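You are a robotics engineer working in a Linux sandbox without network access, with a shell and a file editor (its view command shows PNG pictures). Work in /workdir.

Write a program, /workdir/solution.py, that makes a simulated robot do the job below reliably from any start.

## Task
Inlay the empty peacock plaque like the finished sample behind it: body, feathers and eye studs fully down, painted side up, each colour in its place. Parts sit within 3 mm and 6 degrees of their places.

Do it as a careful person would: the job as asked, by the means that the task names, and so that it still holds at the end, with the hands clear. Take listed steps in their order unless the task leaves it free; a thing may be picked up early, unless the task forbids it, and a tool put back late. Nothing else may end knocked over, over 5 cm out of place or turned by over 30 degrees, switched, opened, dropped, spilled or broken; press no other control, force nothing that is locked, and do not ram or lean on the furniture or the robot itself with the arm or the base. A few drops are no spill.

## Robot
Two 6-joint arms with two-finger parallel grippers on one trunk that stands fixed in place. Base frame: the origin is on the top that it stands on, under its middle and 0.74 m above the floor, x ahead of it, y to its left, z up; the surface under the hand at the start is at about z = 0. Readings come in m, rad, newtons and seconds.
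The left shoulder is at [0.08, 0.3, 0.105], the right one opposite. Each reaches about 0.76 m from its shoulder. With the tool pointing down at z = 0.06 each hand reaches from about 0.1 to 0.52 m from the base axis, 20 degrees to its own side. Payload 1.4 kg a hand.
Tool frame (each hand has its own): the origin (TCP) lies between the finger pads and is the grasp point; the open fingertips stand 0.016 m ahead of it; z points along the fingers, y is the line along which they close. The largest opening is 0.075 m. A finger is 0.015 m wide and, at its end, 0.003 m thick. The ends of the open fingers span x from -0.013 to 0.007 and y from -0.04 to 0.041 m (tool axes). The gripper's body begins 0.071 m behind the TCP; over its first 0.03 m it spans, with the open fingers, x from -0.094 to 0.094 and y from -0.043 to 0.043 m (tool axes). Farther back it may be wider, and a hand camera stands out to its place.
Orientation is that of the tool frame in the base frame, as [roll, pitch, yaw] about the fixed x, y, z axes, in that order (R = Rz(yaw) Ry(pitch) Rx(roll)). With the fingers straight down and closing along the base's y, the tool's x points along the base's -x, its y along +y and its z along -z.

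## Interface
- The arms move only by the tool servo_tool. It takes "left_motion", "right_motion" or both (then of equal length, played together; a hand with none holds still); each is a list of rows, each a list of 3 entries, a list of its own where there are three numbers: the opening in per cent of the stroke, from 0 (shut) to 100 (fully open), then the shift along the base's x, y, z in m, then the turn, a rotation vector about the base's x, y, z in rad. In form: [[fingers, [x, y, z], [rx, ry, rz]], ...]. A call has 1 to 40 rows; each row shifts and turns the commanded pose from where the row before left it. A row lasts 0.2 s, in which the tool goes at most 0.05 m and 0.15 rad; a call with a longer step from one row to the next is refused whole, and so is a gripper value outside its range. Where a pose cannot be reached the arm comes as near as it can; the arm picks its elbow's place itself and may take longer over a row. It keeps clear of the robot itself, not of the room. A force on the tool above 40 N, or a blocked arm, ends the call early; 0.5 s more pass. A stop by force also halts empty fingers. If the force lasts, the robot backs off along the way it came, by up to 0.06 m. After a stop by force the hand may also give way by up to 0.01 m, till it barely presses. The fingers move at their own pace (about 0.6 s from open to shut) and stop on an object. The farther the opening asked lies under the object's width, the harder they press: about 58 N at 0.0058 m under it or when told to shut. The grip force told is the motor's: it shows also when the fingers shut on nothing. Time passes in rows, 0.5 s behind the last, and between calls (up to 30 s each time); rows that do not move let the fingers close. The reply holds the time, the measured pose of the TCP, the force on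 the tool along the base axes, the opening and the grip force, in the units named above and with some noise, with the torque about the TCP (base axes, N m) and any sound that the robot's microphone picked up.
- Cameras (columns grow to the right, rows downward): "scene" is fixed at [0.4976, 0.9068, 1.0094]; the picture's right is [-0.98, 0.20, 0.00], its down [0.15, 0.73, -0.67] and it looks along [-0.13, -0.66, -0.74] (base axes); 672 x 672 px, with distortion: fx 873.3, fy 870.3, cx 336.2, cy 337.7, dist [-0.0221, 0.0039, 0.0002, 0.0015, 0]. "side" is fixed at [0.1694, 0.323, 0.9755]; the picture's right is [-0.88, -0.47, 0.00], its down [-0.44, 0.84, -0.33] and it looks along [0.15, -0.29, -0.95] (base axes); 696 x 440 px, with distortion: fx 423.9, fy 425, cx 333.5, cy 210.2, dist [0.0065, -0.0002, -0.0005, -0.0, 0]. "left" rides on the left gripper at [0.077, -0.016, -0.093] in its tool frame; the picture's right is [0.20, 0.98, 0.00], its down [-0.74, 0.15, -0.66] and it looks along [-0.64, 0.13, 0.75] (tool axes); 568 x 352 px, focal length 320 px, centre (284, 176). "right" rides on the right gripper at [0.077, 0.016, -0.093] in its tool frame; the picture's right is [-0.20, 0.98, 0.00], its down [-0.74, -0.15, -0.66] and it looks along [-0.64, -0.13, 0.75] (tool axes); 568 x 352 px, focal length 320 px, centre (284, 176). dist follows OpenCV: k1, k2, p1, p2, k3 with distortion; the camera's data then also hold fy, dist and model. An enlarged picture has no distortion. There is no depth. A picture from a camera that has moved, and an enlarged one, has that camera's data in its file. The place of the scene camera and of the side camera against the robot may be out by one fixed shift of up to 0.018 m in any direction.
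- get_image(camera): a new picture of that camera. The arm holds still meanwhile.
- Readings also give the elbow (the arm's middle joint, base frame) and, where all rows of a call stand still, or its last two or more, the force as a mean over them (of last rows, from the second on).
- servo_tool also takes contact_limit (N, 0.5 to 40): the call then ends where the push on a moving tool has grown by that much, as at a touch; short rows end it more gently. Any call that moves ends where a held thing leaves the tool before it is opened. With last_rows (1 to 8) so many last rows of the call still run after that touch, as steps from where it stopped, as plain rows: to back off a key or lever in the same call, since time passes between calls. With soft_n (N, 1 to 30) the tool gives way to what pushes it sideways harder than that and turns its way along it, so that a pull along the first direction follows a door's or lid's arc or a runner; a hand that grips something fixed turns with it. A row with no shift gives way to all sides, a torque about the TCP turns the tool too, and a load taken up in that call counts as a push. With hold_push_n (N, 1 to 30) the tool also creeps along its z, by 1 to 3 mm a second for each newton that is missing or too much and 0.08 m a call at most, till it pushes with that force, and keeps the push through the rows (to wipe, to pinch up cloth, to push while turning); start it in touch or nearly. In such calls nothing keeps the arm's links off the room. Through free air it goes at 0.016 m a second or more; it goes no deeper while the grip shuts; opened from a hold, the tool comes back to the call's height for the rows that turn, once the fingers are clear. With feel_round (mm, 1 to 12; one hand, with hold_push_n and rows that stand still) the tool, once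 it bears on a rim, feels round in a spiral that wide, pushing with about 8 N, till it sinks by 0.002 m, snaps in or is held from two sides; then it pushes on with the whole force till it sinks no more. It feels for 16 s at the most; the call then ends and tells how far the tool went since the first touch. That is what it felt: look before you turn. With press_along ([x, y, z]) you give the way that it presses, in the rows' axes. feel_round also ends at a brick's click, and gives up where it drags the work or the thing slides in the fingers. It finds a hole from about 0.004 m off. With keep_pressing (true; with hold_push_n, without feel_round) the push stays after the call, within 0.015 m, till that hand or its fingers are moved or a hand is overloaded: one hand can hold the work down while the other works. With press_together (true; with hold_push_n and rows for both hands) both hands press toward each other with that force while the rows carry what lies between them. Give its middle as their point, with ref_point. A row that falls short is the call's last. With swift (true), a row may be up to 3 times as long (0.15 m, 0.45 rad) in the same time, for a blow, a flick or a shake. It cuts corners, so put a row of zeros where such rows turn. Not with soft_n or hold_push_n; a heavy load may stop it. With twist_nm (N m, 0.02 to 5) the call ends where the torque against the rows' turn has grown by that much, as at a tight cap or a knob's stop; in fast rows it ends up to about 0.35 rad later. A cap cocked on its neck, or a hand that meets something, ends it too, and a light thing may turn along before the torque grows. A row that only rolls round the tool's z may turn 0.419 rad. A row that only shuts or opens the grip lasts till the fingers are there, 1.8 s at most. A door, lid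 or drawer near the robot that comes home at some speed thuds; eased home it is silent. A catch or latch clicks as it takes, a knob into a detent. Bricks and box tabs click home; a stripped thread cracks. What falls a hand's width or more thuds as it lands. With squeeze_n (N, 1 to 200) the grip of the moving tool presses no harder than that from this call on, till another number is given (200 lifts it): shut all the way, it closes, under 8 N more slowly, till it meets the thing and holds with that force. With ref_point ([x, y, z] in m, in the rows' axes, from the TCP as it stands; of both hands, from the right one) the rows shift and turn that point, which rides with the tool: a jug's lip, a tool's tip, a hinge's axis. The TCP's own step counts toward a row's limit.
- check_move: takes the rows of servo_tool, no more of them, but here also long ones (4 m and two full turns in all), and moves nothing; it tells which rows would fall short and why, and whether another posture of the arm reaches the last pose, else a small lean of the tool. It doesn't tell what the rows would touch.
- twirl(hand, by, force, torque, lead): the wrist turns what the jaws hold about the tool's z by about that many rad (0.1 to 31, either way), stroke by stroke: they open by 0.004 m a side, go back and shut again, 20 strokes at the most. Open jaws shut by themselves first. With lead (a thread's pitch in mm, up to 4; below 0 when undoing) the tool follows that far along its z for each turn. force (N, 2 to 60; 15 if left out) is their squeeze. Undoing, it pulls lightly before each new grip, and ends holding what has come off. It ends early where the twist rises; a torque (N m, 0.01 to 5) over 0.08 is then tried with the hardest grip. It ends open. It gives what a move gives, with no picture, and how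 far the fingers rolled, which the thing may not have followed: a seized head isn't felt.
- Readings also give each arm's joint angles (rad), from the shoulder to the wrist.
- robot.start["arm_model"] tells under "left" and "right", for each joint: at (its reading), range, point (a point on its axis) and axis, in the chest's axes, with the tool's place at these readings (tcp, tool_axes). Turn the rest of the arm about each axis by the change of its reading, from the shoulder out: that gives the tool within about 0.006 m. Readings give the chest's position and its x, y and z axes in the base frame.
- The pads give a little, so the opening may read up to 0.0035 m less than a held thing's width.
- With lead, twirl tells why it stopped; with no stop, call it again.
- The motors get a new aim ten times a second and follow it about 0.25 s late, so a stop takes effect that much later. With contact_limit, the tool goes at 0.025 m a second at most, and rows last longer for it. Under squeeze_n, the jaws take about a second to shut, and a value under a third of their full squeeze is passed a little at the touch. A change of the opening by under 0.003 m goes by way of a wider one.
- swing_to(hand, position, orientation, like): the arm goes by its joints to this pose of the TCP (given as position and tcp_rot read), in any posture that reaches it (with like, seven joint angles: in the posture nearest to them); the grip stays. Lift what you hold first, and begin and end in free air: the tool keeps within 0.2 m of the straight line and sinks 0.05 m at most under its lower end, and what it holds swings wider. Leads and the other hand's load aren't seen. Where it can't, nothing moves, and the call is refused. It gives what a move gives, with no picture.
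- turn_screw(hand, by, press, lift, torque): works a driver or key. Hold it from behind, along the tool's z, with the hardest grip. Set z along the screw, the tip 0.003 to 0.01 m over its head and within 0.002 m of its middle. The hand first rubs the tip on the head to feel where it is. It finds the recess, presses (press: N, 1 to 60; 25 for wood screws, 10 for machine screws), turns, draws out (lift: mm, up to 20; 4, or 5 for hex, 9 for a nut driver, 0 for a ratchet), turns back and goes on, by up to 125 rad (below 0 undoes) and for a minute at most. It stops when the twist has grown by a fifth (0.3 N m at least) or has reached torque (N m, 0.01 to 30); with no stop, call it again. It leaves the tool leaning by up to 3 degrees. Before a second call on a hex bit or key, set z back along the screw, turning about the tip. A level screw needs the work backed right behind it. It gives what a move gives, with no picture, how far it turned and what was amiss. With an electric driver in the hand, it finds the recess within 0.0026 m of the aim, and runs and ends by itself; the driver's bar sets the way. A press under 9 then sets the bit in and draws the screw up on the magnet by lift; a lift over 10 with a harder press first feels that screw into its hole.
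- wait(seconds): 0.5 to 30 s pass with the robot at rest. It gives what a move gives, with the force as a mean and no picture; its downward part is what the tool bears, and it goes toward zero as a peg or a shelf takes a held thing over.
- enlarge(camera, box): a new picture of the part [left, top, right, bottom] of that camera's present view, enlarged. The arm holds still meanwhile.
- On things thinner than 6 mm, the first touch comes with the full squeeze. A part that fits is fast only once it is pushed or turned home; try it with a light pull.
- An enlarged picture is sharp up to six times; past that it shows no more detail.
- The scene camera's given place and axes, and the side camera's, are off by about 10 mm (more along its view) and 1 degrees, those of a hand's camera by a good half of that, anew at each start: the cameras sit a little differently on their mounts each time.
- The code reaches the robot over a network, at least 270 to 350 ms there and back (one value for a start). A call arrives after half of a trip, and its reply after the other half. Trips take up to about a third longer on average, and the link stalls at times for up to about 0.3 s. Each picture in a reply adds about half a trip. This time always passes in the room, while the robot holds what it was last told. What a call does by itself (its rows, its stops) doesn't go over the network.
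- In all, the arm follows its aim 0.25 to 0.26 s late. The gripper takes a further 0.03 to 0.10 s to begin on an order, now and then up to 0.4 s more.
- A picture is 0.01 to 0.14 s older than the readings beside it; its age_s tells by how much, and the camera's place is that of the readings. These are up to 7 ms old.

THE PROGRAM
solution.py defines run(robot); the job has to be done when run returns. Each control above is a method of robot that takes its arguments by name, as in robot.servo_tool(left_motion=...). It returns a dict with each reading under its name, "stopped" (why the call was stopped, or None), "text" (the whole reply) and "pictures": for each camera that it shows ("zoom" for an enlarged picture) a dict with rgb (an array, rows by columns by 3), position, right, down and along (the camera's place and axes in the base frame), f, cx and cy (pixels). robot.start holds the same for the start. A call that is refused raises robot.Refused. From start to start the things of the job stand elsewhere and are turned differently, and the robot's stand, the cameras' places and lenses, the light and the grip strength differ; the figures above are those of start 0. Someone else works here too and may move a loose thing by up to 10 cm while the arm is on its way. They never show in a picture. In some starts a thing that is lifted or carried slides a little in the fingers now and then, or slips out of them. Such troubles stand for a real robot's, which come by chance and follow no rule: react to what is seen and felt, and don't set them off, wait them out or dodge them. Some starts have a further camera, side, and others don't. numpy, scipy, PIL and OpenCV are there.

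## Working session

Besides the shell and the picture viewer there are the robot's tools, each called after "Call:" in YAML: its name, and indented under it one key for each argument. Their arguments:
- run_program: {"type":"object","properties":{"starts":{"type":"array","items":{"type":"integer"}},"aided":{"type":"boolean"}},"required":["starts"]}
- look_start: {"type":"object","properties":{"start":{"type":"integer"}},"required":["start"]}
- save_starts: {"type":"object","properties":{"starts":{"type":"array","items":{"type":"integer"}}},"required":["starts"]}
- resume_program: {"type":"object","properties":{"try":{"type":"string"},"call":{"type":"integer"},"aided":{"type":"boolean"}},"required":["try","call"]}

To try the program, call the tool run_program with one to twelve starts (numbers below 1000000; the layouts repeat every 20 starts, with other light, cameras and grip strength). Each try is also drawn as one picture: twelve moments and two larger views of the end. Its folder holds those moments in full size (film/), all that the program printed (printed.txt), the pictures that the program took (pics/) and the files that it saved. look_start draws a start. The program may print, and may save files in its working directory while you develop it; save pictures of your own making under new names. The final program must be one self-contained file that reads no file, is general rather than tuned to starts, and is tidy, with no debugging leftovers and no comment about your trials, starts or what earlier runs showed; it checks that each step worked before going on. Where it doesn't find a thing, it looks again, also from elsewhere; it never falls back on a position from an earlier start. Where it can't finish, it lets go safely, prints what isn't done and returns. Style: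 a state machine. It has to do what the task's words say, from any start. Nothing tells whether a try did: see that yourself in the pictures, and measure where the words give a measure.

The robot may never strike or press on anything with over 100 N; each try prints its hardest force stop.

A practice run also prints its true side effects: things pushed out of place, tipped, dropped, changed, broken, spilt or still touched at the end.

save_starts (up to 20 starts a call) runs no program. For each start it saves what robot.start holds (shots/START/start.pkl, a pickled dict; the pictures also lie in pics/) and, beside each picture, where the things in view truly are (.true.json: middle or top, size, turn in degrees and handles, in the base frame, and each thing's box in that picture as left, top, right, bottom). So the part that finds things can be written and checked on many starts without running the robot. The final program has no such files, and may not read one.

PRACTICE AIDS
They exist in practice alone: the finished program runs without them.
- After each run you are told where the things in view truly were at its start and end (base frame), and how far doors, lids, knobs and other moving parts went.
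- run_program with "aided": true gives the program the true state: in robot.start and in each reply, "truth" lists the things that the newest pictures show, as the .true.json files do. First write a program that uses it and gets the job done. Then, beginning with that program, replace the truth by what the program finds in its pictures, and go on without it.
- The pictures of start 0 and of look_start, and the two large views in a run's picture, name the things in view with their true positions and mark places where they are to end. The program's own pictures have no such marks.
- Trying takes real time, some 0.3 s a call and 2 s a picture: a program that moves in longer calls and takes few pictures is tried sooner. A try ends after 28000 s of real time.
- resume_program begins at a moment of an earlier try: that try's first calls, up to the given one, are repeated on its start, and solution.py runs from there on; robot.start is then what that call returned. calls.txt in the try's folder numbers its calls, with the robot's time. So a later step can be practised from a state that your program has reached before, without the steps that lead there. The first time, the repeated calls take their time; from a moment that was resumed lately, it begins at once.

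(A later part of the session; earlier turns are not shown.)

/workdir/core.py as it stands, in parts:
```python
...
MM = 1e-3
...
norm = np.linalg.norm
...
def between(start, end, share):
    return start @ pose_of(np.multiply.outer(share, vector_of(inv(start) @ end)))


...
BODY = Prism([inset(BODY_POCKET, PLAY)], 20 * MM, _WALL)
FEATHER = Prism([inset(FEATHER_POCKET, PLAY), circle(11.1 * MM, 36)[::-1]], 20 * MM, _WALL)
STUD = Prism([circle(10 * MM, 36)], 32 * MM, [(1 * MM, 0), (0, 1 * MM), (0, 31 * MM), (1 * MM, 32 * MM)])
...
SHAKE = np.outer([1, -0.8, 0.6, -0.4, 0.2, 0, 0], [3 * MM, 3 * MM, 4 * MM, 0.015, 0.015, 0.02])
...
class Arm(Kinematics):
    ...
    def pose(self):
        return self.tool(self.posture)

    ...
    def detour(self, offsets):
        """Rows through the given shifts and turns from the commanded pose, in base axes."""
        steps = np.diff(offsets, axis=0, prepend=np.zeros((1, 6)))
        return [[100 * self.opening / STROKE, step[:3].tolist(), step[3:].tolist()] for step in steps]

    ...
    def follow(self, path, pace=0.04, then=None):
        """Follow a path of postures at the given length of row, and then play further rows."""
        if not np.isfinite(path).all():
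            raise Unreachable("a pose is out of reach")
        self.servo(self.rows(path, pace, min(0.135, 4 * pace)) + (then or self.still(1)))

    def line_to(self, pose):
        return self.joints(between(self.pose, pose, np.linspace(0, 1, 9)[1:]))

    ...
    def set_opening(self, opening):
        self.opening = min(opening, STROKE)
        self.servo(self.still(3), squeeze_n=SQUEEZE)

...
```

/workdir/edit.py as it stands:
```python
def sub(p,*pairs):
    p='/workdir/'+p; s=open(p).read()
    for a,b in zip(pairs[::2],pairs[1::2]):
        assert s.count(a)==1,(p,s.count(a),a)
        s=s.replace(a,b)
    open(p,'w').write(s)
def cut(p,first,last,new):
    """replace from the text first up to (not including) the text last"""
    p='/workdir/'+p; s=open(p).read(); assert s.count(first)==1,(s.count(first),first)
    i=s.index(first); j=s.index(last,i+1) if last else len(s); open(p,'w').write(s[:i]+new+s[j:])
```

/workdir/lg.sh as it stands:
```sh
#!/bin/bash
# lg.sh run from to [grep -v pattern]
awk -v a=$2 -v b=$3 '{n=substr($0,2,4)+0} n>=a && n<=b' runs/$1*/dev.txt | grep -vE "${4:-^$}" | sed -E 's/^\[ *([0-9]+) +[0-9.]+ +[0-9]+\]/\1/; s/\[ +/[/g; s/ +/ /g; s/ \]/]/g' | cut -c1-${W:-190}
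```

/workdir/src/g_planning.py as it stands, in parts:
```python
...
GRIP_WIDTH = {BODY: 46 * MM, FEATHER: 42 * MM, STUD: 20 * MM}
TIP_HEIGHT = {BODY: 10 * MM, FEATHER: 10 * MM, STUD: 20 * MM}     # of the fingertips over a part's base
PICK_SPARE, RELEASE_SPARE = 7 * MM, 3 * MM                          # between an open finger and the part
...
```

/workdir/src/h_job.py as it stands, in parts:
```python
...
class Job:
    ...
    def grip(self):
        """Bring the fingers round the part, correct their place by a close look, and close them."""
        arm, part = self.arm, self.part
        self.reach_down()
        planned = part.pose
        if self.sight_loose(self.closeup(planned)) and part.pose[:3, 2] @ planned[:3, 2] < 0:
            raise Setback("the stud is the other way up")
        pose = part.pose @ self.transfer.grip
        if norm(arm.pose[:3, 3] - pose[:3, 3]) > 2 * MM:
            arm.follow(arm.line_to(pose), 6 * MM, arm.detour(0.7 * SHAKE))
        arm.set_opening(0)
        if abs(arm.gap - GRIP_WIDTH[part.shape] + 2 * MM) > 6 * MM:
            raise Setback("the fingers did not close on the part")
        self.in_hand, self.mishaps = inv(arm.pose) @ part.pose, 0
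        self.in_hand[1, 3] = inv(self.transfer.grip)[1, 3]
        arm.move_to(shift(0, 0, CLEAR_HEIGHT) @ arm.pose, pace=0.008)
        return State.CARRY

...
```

```bash
cd /workdir; W=190 ./lg.sh 019_start154 227 262 "det |look|check" | head -48; grep -E "fit sight_loose|fit sight_held|STATE GRIP" runs/019_start154/dev.txt | sed -E 's/ +/ /g' | cut -c1-150 | tail -26;  grep -A2 "STATE INSERT" runs/019_start154/dev.txt | grep -o "tips [-0-9.]*" | uniq | tr '\n' ' '
```

```text
227 STATE CHOOSE missing {} known 13
227 STATE APPROACH feather 4 green at [133.7 -197.1 -0.2 -0.1 0.5 -76.1] drag right tilt 15 cost 12.3 goal [163.7 -145.1 -0.2 -0.1 0.5 -76.1]
228 servo l 14 g65 [-168.7 420.9 211.8] [15.6 -30.4 22.5] -> [253.8 422.4 315.5] F [1.7 -1.5 -0.8] gap 48.3 
229 servo r 13 g75 [-94.7 239.2 -228.1] [2.9 52.9 64.9] -> [151. -190. 86.1] F [2.2 2.9 0.7] gap 55.9 
230 fit sight_loose green [131.1 -199.2 -0.8 0.2 1.5 -75.8] moved [-0.1 0. -0.2 -0.1 0.5 0.1] s0.91 n234
231 STATE DRAG 
232 servo r 3 g0 [0. 0. 0.] [0. 0. 0.] -> [149.4 -189.6 85.6] F [-1.2 -0.6 0.6] gap 0.4 {'squeeze_n': 30.0} 
233 servo r 10 g0 [-13.9 -9.1 -36.5] [1. 1.1 1.2] -> [135.5 -198.6 48.5] F [-0.9 -0.9 0.] gap 0.4 
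234 servo r 5 g0 [0.1 0. -19.5] [0.2 -0.1 -0.1] -> [135.6 -197.7 34.2] F [1.5 -0.6 6.2] gap 0.4 
235 servo r 7 g0 [0. 0. 0.] [-0. -0. -0.] -> [135.3 -198.2 34.2] F [1.5 1. 5.9] gap 0.4 
236 servo r 3 g35 [0. 0. 0.] [0. 0. 0.] -> [133.9 -199.3 35.7] F [0. -0.4 1.8] gap 13.9 {'squeeze_n': 30.0} 
237 servo r 9 g35 [32.8 54.1 0.] [0.1 0. -0.] -> [157.5 -156.3 37.4] F [-0.9 -2. 3.3] gap 26.4 
237 STATE UNHOOK 
238 servo r 7 g35 [-12. -12.3 10.3] [-2.4 2.8 0.1] -> [156.6 -156.9 38.9] F [3.3 3.7 -0.2] gap 26.6 
239 servo r 3 g0 [0. 0. 0.] [0. 0. 0.] -> [156.1 -156.6 38.9] F [-0.1 -0.1 0.1] gap 0.0 {'squeeze_n': 30.0} 
240 servo r 12 g0 [7. 3.2 17.5] [0.1 -0.2 0.2] -> [163.1 -153.2 56.4] F [0.1 -0.1 -0.8] gap 0.0 
241 servo r 3 g35 [0. 0. 0.] [0. 0. 0.] -> [163.1 -153.3 56.3] F [-0.1 -0.9 -0.4] gap 26.0 {'squeeze_n': 30.0} 
242 servo r 6 g35 [-0.2 -0.2 55.1] [0. -0. 0.] -> [162.9 -153.8 109.8] F [0.4 -0.9 -0.7] gap 26.0 
242 STATE SEARCH 
244 servo r 9 g100 [-52.8 13.8 64.4] [29.4 2.5 -52.6] -> [110.7 -139.9 176.5] F [0.7 1.7 0.9] gap 75.0 
245 STATE CHOOSE missing {} known 13
245 STATE APPROACH feather 4 green at [149.8 -160.9 -0.2 -0.1 0.3 -61.9] seat left tilt 16 cost 1.8 goal [421.7 -45.2 20. 0. 0. -15.3]
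247 servo r 12 g100 [133.5 -289.3 133.5] [-48.4 -41.2 -34.8] -> [243.8 -426.4 306.9] F [-0.2 3.5 -5.4] gap 75.0 
248 servo l 19 g75 [-120.5 -578.7 -231.1] [4.9 21.6 -97.1] -> [131.6 -154.5 87.1] F [0. -1.9 2.4] gap 56.3 
249 fit sight_loose green [152.1 -164. 3.4 -0.5 0.4 -61.7] moved [-0.2 -0.1 0.2 -0.2 0.1 0.] s0.89 n172
250 STATE GRIP 
251 servo l 9 g75 [11. -18.4 -31.9] [-0.1 0.4 0.3] -> [144.2 -173.9 55.7] F [-0.3 -1.5 0.8] gap 56.3 
252 servo l 8 g75 [-1.3 0.8 -0.4] [0.2 0.1 -0.] -> [142.9 -172. 53.3] F [-0.4 2.2 -0.3] gap 56.3 
253 servo l 5 g75 [-0.3 -1.1 -18.1] [-0.5 -0.1 -0.] -> [142.5 -174.5 39.2] F [-0.5 -0.9 0.1] gap 56.3 
254 servo l 7 g75 [0. 0. 0.] [-0. -0. -0.] -> [142.4 -174.1 35.6] F [0.1 -0.4 0.5] gap 56.3 
255 fit sight_loose green [150.4 -163.7 3.8 -0.8 0.2 -61.7] moved [-1.1 -1.4 0.4 -0.1 -0.3 -0.] s0.90 n181
256 servo l 8 g75 [-1.6 1.5 0.1] [-0.1 -0.1 -0.1] -> [140.8 -171.9 32.8] F [0.1 -0.4 -1.] gap 56.3 
257 servo l 3 g0 [0. 0. 0.] [0. 0. 0.] -> [140.5 -171.8 33.2] F [1.1 -0.8 0.] gap 40.4 {'squeeze_n': 30.0} 
258 servo l 4 g0 [-0. 0.2 20.] [-0. -0. -0.] -> [140.3 -170.7 49.4] F [-0.2 -0.5 -0.9] gap 40.4 
258 STATE CARRY 
259 servo l 3 g0 [-0.1 0.3 34.2] [-0. -0. -0.] -> [141. -171.4 88.5] F [-1. 1.8 -1.] gap 40.4 
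260 servo l 14 g0 [276.5 112.4 -5.] [0.7 0.3 46.5] -> [416.2 -60.9 86.4] F [-3. 2.8 -2.8] gap 40.4 
261 servo l 10 g0 [1.4 1.8 -19.9] [0.4 -0.1 0.5] -> [418.7 -57. 65.4] F [-3.6 2.3 -2.] gap 40.4 
261 STATE ALIGN 
262 fit sight_held green [422.5 -43. 36.5 -0.4 -0.2 -14.8] moved [1. 0.2 0.5 -0.6 -0.4 -0.1] s0.94 n170
262 fit sight_seat cream [312.4 -13.3 27.9 -0.1 -0.1 0.2] moved [-0.1 2.1 -0.1 -0.1 -0.1 -0.5] s0.84 n291
[ 277 714.9 676] STATE GRIP 
[ 281 724.2 683] fit sight_loose orange [ 343.9 -421.6 -2. -0.1 0.7 -0. ] moved [-0.1 -0.7 1.3 0.2 0.3 -0. ] s0.88 n76
[ 287 738.7 699] fit sight_held orange [330.9 96.7 48.4 0. -0.3 -24.1] moved [-0.5 0.4 1.5 0.1 -0. -0. ] s0.98 n43
[ 299 766.3 739] fit sight_loose pink [ 484. -293.6 -3.3 -0.1 0.1 -0. ] moved [ 0.4 -0.6 -1.3 -0. 0.1 0. ] s0.88 n76
[ 299 766.3 739] STATE GRIP 
[ 304 778.4 748] fit sight_loose pink [ 484.2 -292.4 -2.4 -0.3 0.3 -0. ] moved [ 0.2 1.2 0.9 -0.2 0.2 -0. ] s0.91 n81
[ 311 793.4 765] fit sight_held pink [ 334. -125.6 50.1 -0.3 -0.5 71.1] moved [-0.4 0.7 1.6 -0.3 -0.1 -0. ] s0.96 n49
[ 314 799.4 772] fit sight_held pink [ 331.8 -126.1 42.8 0.3 0.7 71. ] moved [-0.1 0.1 0.2 -0.1 0.1 -0. ] s0.98 n49
[ 324 821.4 805] fit sight_loose orange [ 490.5 -351.8 -4. -0.2 0.2 -0. ] moved [ 0.2 -0.8 -1.5 -0. 0.1 -0. ] s0.90 n77
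[ 324 821.4 805] STATE GRIP 
[ 328 830.0 812] fit sight_loose orange [ 490.7 -350.7 -2.5 -0.2 0.3 -0. ] moved [ 0.2 1.1 1.5 -0. 0.1 -0. ] s0.90 n80
[ 334 843.9 826] fit sight_held orange [390.4 -98.6 49.7 0.1 -0.2 87.6] moved [-0. 0.1 1.4 -0.1 -0.3 -0. ] s1.00 n49
[ 336 847.2 830] fit sight_held orange [389. -98.9 44.6 0.2 0.8 87.5] moved [-0. 0.1 0.2 -0. 0. -0. ] s1.00 n49
[ 346 870.2 868] fit sight_loose yellow [ 471.1 -458.8 -2.4 -0.3 -0. -0. ] moved [ 0.3 0.3 -0.9 -0.1 -0. -0. ] s0.89 n77
[ 346 870.2 868] STATE GRIP 
[ 350 879.2 875] fit sight_loose yellow [ 470.9 -459.6 -1.4 -0.1 -0. -0. ] moved [-0.2 -0.8 1. 0.1 0. 0. ] s0.94 n84
[ 356 894.4 892] fit sight_held yellow [ 421.3 -44. 51.1 -0.2 0.6 -135.1] moved [-0.6 -0.9 1.3 -0.5 -0.4 0. ] s1.00 n51
[ 359 900.6 899] fit sight_held yellow [ 420.4 -45.7 45. 0.3 1.2 -135.3] moved [-0.1 -0. 0.1 0.1 0. 0. ] s1.00 n51
[ 369 922.6 931] fit sight_loose pink [ 272.6 -307.9 -2.8 -0.1 0.5 -0. ] moved [ 0.3 -0.1 -1.3 -0. 0.3 0. ] s0.76 n65
[ 369 922.6 931] STATE GRIP 
[ 374 934.2 940] fit sight_loose pink [ 272.8 -307.3 -2. -0.1 0.8 -0. ] moved [ 0.3 0.6 0.8 0. 0.3 -0. ] s0.89 n77
[ 380 947.7 954] fit sight_held pink [420. 17.8 45.9 -0.6 0.5 -73.3] moved [-0.9 -0. 1.3 -0.1 0.2 0. ] s0.98 n42
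[ 391 972.8 984] fit sight_loose yellow [ 203.9 -368.5 -2.9 -0.3 0.5 -0. ] moved [ 0.2 -0.3 -1.2 -0.1 0.2 0. ] s0.84 n71
[ 392 972.8 985] STATE GRIP 
[ 396 982.2 991] fit sight_loose yellow [ 204.2 -367.7 -1.5 -0.3 0.9 -0. ] moved [ 0.3 0.8 1.3 -0.1 0.4 0. ] s0.86 n75
[ 403 1002.0 1011] fit sight_held yellow [ 386.4 72. 48.5 -0.6 -0.1 -161.1] moved [-0.6 0.5 2.4 -0.1 -0. -0. ] s0.93 n41
tips 6.9 tips 18.0 tips 19.9 tips 18.1 tips 18.6 tips 18.5 tips 18.2 
```

```bash
cd /workdir && python3 - <<'EOF'
from edit import *
p='src/h_job.py'
sub(p,'''        if norm(arm.pose[:3, 3] - pose[:3, 3]) > 2 * MM:
            arm.follow(arm.line_to(pose), 6 * MM, arm.detour(0.7 * SHAKE))
        arm.set_opening(0)
''','''        for share in (1, 0.7, 0.7):
            if norm(arm.pose[:3, 3] - pose[:3, 3]) > 2 * MM:
                arm.follow(arm.line_to(between(arm.pose, pose, share)), 6 * MM, arm.detour(0.7 * SHAKE))
        arm.set_opening(0)
''')
sub('src/g_planning.py','{BODY: 10 * MM, FEATHER: 10 * MM, STUD: 20 * MM}','{BODY: 11 * MM, FEATHER: 11 * MM, STUD: 20 * MM}')
EOF
python3 build.py dev.py
```

```text
(no output)
```

Call:
run_program:
  starts: [162,157,150,151]

```text
start 162: the program ran to its end; ended at 941 s after 409 calls; force stops 0; side effects: none; picture: runs/020_start162/film.png
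truly, at the start (base frame, m): peacock body middle [0.549, -0.223, 0.01], turned -89.0 degrees; tail feather middle [0.542, 0.315, 0.01], turned 24.0 degrees; eye stud middle [0.464, -0.253, 0.016], turned -72.0 degrees; tail feather middle [0.378, -0.227, 0.01], turned 82.0 degrees; eye stud middle [0.265, -0.311, 0.016], turned -62.0 degrees; tail feather middle [0.145, 0.284, 0.01], turned 1.0 degrees; eye stud middle [0.361, -0.286, 0.016], turned -107.0 degrees; tail feather middle [0.137, -0.139, 0.01], turned -31.0 degrees; eye stud middle [0.471, -0.373, 0.016], turned -91.0 degrees; tail feather middle [0.441, 0.301, 0.01], turned -174.0 degrees; eye stud middle [0.208, -0.335, 0.016], turned -59.0 degrees; tail feather middle [0.284, 0.274, 0.01], turned -9.0 degrees; eye stud middle [0.429, -0.303, 0.016], turned 132.0 degrees; lotus petal middle [0.293, 0.449, 0.053], turned -90.0 degrees; lotus petal middle [0.413, 0.483, 0.053], turned -90.0 degrees; petal rack middle [0.347, 0.525, 0.014], turned -90.0 degrees
truly, at the end (base frame, m): peacock body middle [0.31, 0.03, 0.03], turned -90.0 degrees; tail feather middle [0.334, 0.129, 0.03], turned -10.0 degrees; eye stud middle [0.337, 0.141, 0.036], turned -19.0 degrees; tail feather middle [0.334, -0.07, 0.03], turned -170.0 degrees; eye stud middle [0.424, -0.002, 0.036], turned -135.0 degrees; tail feather middle [0.145, 0.284, 0.01], turned 1.0 degrees; eye stud middle [0.361, -0.286, 0.016], turned -107.0 degrees; tail feather middle [0.413, 0.002, 0.03], turned -107.0 degrees; eye stud middle [0.393, 0.113, 0.036], turned -29.0 degrees; tail feather middle [0.383, -0.045, 0.03], turned -138.0 degrees; eye stud middle [0.391, -0.055, 0.036], turned -91.0 degrees; tail feather middle [0.384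, 0.104, 0.03], turned -42.0 degrees; eye stud middle [0.337, -0.082, 0.036], turned 172.0 degrees; lotus petal middle [0.293, 0.449, 0.053], turned -90.0 degrees; lotus petal middle [0.293, 0.525, 0.053], turned -90.0 degrees; lotus petal middle [0.413, 0.483, 0.053], turned -90.0 degrees
230 approach: the left arm would meet the robot's body
382 choose: no way is found to take the teal part
387 approach: the left arm would meet the robot's body
391 choose: no way is found to take the teal part
394 choose: no way is found to take the teal part
397 choose: no way is found to take the teal part
408 not done: the teal part for feather 3
408 not done: the pink part for stud 3
calls 409 sim 940.9 real 999

start 157: the program ran to its end; ended at 1147 s after 491 calls; force stops 0; side effects: none; picture: runs/020_start157/film.png
truly, at the start (base frame, m): peacock body middle [0.469, -0.161, 0.01], turned -136.0 degrees; tail feather middle [0.595, 0.3, 0.01], turned 174.0 degrees; eye stud middle [0.472, -0.246, 0.016], turned -116.0 degrees; tail feather middle [0.35, -0.168, 0.01], turned 162.0 degrees; eye stud middle [0.227, -0.245, 0.016], turned -115.0 degrees; tail feather middle [0.178, 0.317, 0.01], turned 32.0 degrees; eye stud middle [0.346, -0.3, 0.016], turned -122.0 degrees; tail feather middle [0.164, -0.069, 0.01], turned 177.0 degrees; eye stud middle [0.551, -0.277, 0.016], turned -81.0 degrees; tail feather middle [0.442, 0.364, 0.01], turned -4.0 degrees; eye stud middle [0.33, -0.357, 0.016], turned -59.0 degrees; tail feather middle [0.29, 0.327, 0.01], turned 18.0 degrees; eye stud middle [0.291, -0.28, 0.016], turned -24.0 degrees; lotus petal middle [0.293, 0.499, 0.053], turned -90.0 degrees; empty peacock plaque middle [0.364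, 0.08, 0.02], turned -90.0 degrees; plaque jig middle [0.364, 0.08, 0.009], turned -90.0 degrees
truly, at the end (base frame, m): peacock body middle [0.31, 0.081, 0.03], turned -90.0 degrees; tail feather middle [0.413, 0.053, 0.03], turned -106.0 degrees; eye stud middle [0.393, -0.003, 0.036], turned 31.0 degrees; tail feather middle [0.334, -0.018, 0.03], turned -170.0 degrees; eye stud middle [0.425, 0.049, 0.036], turned 33.0 degrees; tail feather middle [0.412, 0.109, 0.03], turned -74.0 degrees; eye stud middle [0.424, 0.112, 0.036], turned 73.0 degrees; tail feather middle [0.334, 0.179, 0.03], turned -10.0 degrees; eye stud middle [0.392, 0.165, 0.036], turned 148.0 degrees; tail feather middle [0.384, 0.006, 0.03], turned -138.0 degrees; eye stud middle [0.336, 0.191, 0.036], turned 78.0 degrees; tail feather middle [0.384, 0.156, 0.03], turned -42.0 degrees; eye stud middle [0.336, -0.031, 0.036], turned 15.0 degrees; lotus petal middle [0.293, 0.499, 0.053], turned -90.0 degrees; lotus petal middle [0.413, 0.533, 0.053], turned -90.0 degrees; lotus petal middle [0.293, 0.651, 0.053], turned -90.0 degrees
87 the purple part is not where it was
calls 491 sim 1147.2 real 1185

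start 150: the program ran to its end; ended at 980 s after 427 calls; force stops 0; side effects: none; picture: runs/020_start150/film.png
truly, at the start (base frame, m): peacock body middle [0.572, -0.246, 0.01], turned -11.0 degrees; tail feather middle [0.557, 0.226, 0.01], turned 33.0 degrees; eye stud middle [0.476, -0.239, 0.016], turned -59.0 degrees; tail feather middle [0.337, -0.307, 0.01], turned -172.0 degrees; eye stud middle [0.446, -0.327, 0.016], turned -86.0 degrees; tail feather middle [0.135, 0.131, 0.01], turned -30.0 degrees; eye stud middle [0.431, -0.249, 0.016], turned 69.0 degrees; tail feather middle [0.223, -0.27, 0.01], turned 158.0 degrees; eye stud middle [0.398, -0.465, 0.016], turned -89.0 degrees; tail feather middle [0.451, 0.229, 0.01], turned 34.0 degrees; eye stud middle [0.15, -0.266, 0.016], turned -123.0 degrees; tail feather middle [0.348, 0.229, 0.01], turned 26.0 degrees; eye stud middle [0.319, -0.43, 0.016], turned -15.0 degrees; lotus petal middle [0.413, 0.433, 0.053], turned -90.0 degrees; lotus petal middle [0.293, 0.399, 0.053], turned -90.0 degrees; petal rack middle [0.347, 0.475, 0.014], turned -90.0 degrees
truly, at the end (base frame, m): peacock body middle [0.31, -0.021, 0.03], turned -90.0 degrees; tail feather middle [0.333, 0.079, 0.03], turned -10.0 degrees; eye stud middle [0.392, -0.104, 0.036], turned -100.0 degrees; tail feather middle [0.334, -0.12, 0.03], turned -170.0 degrees; eye stud middle [0.426, -0.052, 0.036], turned -159.0 degrees; tail feather middle [0.383, -0.095, 0.03], turned -138.0 degrees; eye stud middle [0.426, 0.011, 0.036], turned -78.0 degrees; tail feather middle [0.413, -0.048, 0.03], turned -107.0 degrees; eye stud middle [0.392, 0.064, 0.036], turned -71.0 degrees; tail feather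 middle [0.413, 0.007, 0.03], turned -74.0 degrees; eye stud middle [0.335, 0.092, 0.036], turned -146.0 degrees; tail feather middle [0.384, 0.055, 0.03], turned -42.0 degrees; eye stud middle [0.337, -0.132, 0.036], turned 44.0 degrees; lotus petal middle [0.293, 0.399, 0.053], turned -90.0 degrees; lotus petal middle [0.293, 0.475, 0.053], turned -90.0 degrees; lotus petal middle [0.293, 0.551, 0.053], turned -90.0 degrees
calls 427 sim 979.5 real 1041

start 151: the program ran to its end; ended at 1071 s after 458 calls; force stops 0; side effects: none; picture: runs/020_start151/film.png
truly, at the start (base frame, m): peacock body middle [0.513, -0.173, 0.01], turned -103.0 degrees; tail feather middle [0.532, 0.281, 0.01], turned 1.0 degrees; eye stud middle [0.413, -0.196, 0.016], turned -94.0 degrees; tail feather middle [0.336, -0.182, 0.01], turned -163.0 degrees; eye stud middle [0.386, -0.34, 0.016], turned -112.0 degrees; tail feather middle [0.186, 0.332, 0.01], turned -36.0 degrees; eye stud middle [0.439, -0.126, 0.016], turned -97.0 degrees; tail feather middle [0.198, -0.183, 0.01], turned 174.0 degrees; eye stud middle [0.422, -0.234, 0.016], turned -101.0 degrees; tail feather middle [0.394, 0.36, 0.01], turned 3.0 degrees; eye stud middle [0.257, -0.202, 0.016], turned -75.0 degrees; tail feather middle [0.29, 0.33, 0.01], turned -18.0 degrees; eye stud middle [0.423, -0.292, 0.016], turned -54.0 degrees; lotus petal middle [0.293, 0.499, 0.053], turned -90.0 degrees; empty peacock plaque middle [0.364, 0.08, 0.02], turned -90.0 degrees; lotus petal middle [0.413, 0.533, 0.053], turned -90.0 degrees
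truly, at the end (base frame, m): peacock body middle [0.31, 0.08, 0.03], turned -90.0 degrees; tail feather middle [0.414, 0.053, 0.03], turned -106.0 degrees; eye stud middle [0.336, 0.191, 0.036], turned 15.0 degrees; tail feather middle [0.334, -0.019, 0.03], turned -170.0 degrees; eye stud middle [0.427, 0.049, 0.036], turned 97.0 degrees; tail feather middle [0.414, 0.108, 0.03], turned -74.0 degrees; eye stud middle [0.336, -0.033, 0.036], turned 16.0 degrees; tail feather middle [0.334, 0.179, 0.03], turned -10.0 degrees; eye stud middle [0.393, 0.165, 0.036], turned -25.0 degrees; tail feather middle [0.385, 0.005, 0.03], turned -138.0 degrees; eye stud middle [0.393, -0.004, 0.036], turned 42.0 degrees; tail feather middle [0.384, 0.155, 0.03], turned -42.0 degrees; eye stud middle [0.426, 0.112, 0.036], turned -39.0 degrees; lotus petal middle [0.293, 0.499, 0.053], turned -90.0 degrees; lotus petal middle [0.293, 0.575, 0.053], turned -90.0 degrees; lotus petal middle [0.413, 0.533, 0.053], turned -90.0 degrees
calls 458 sim 1070.4 real 1091
```

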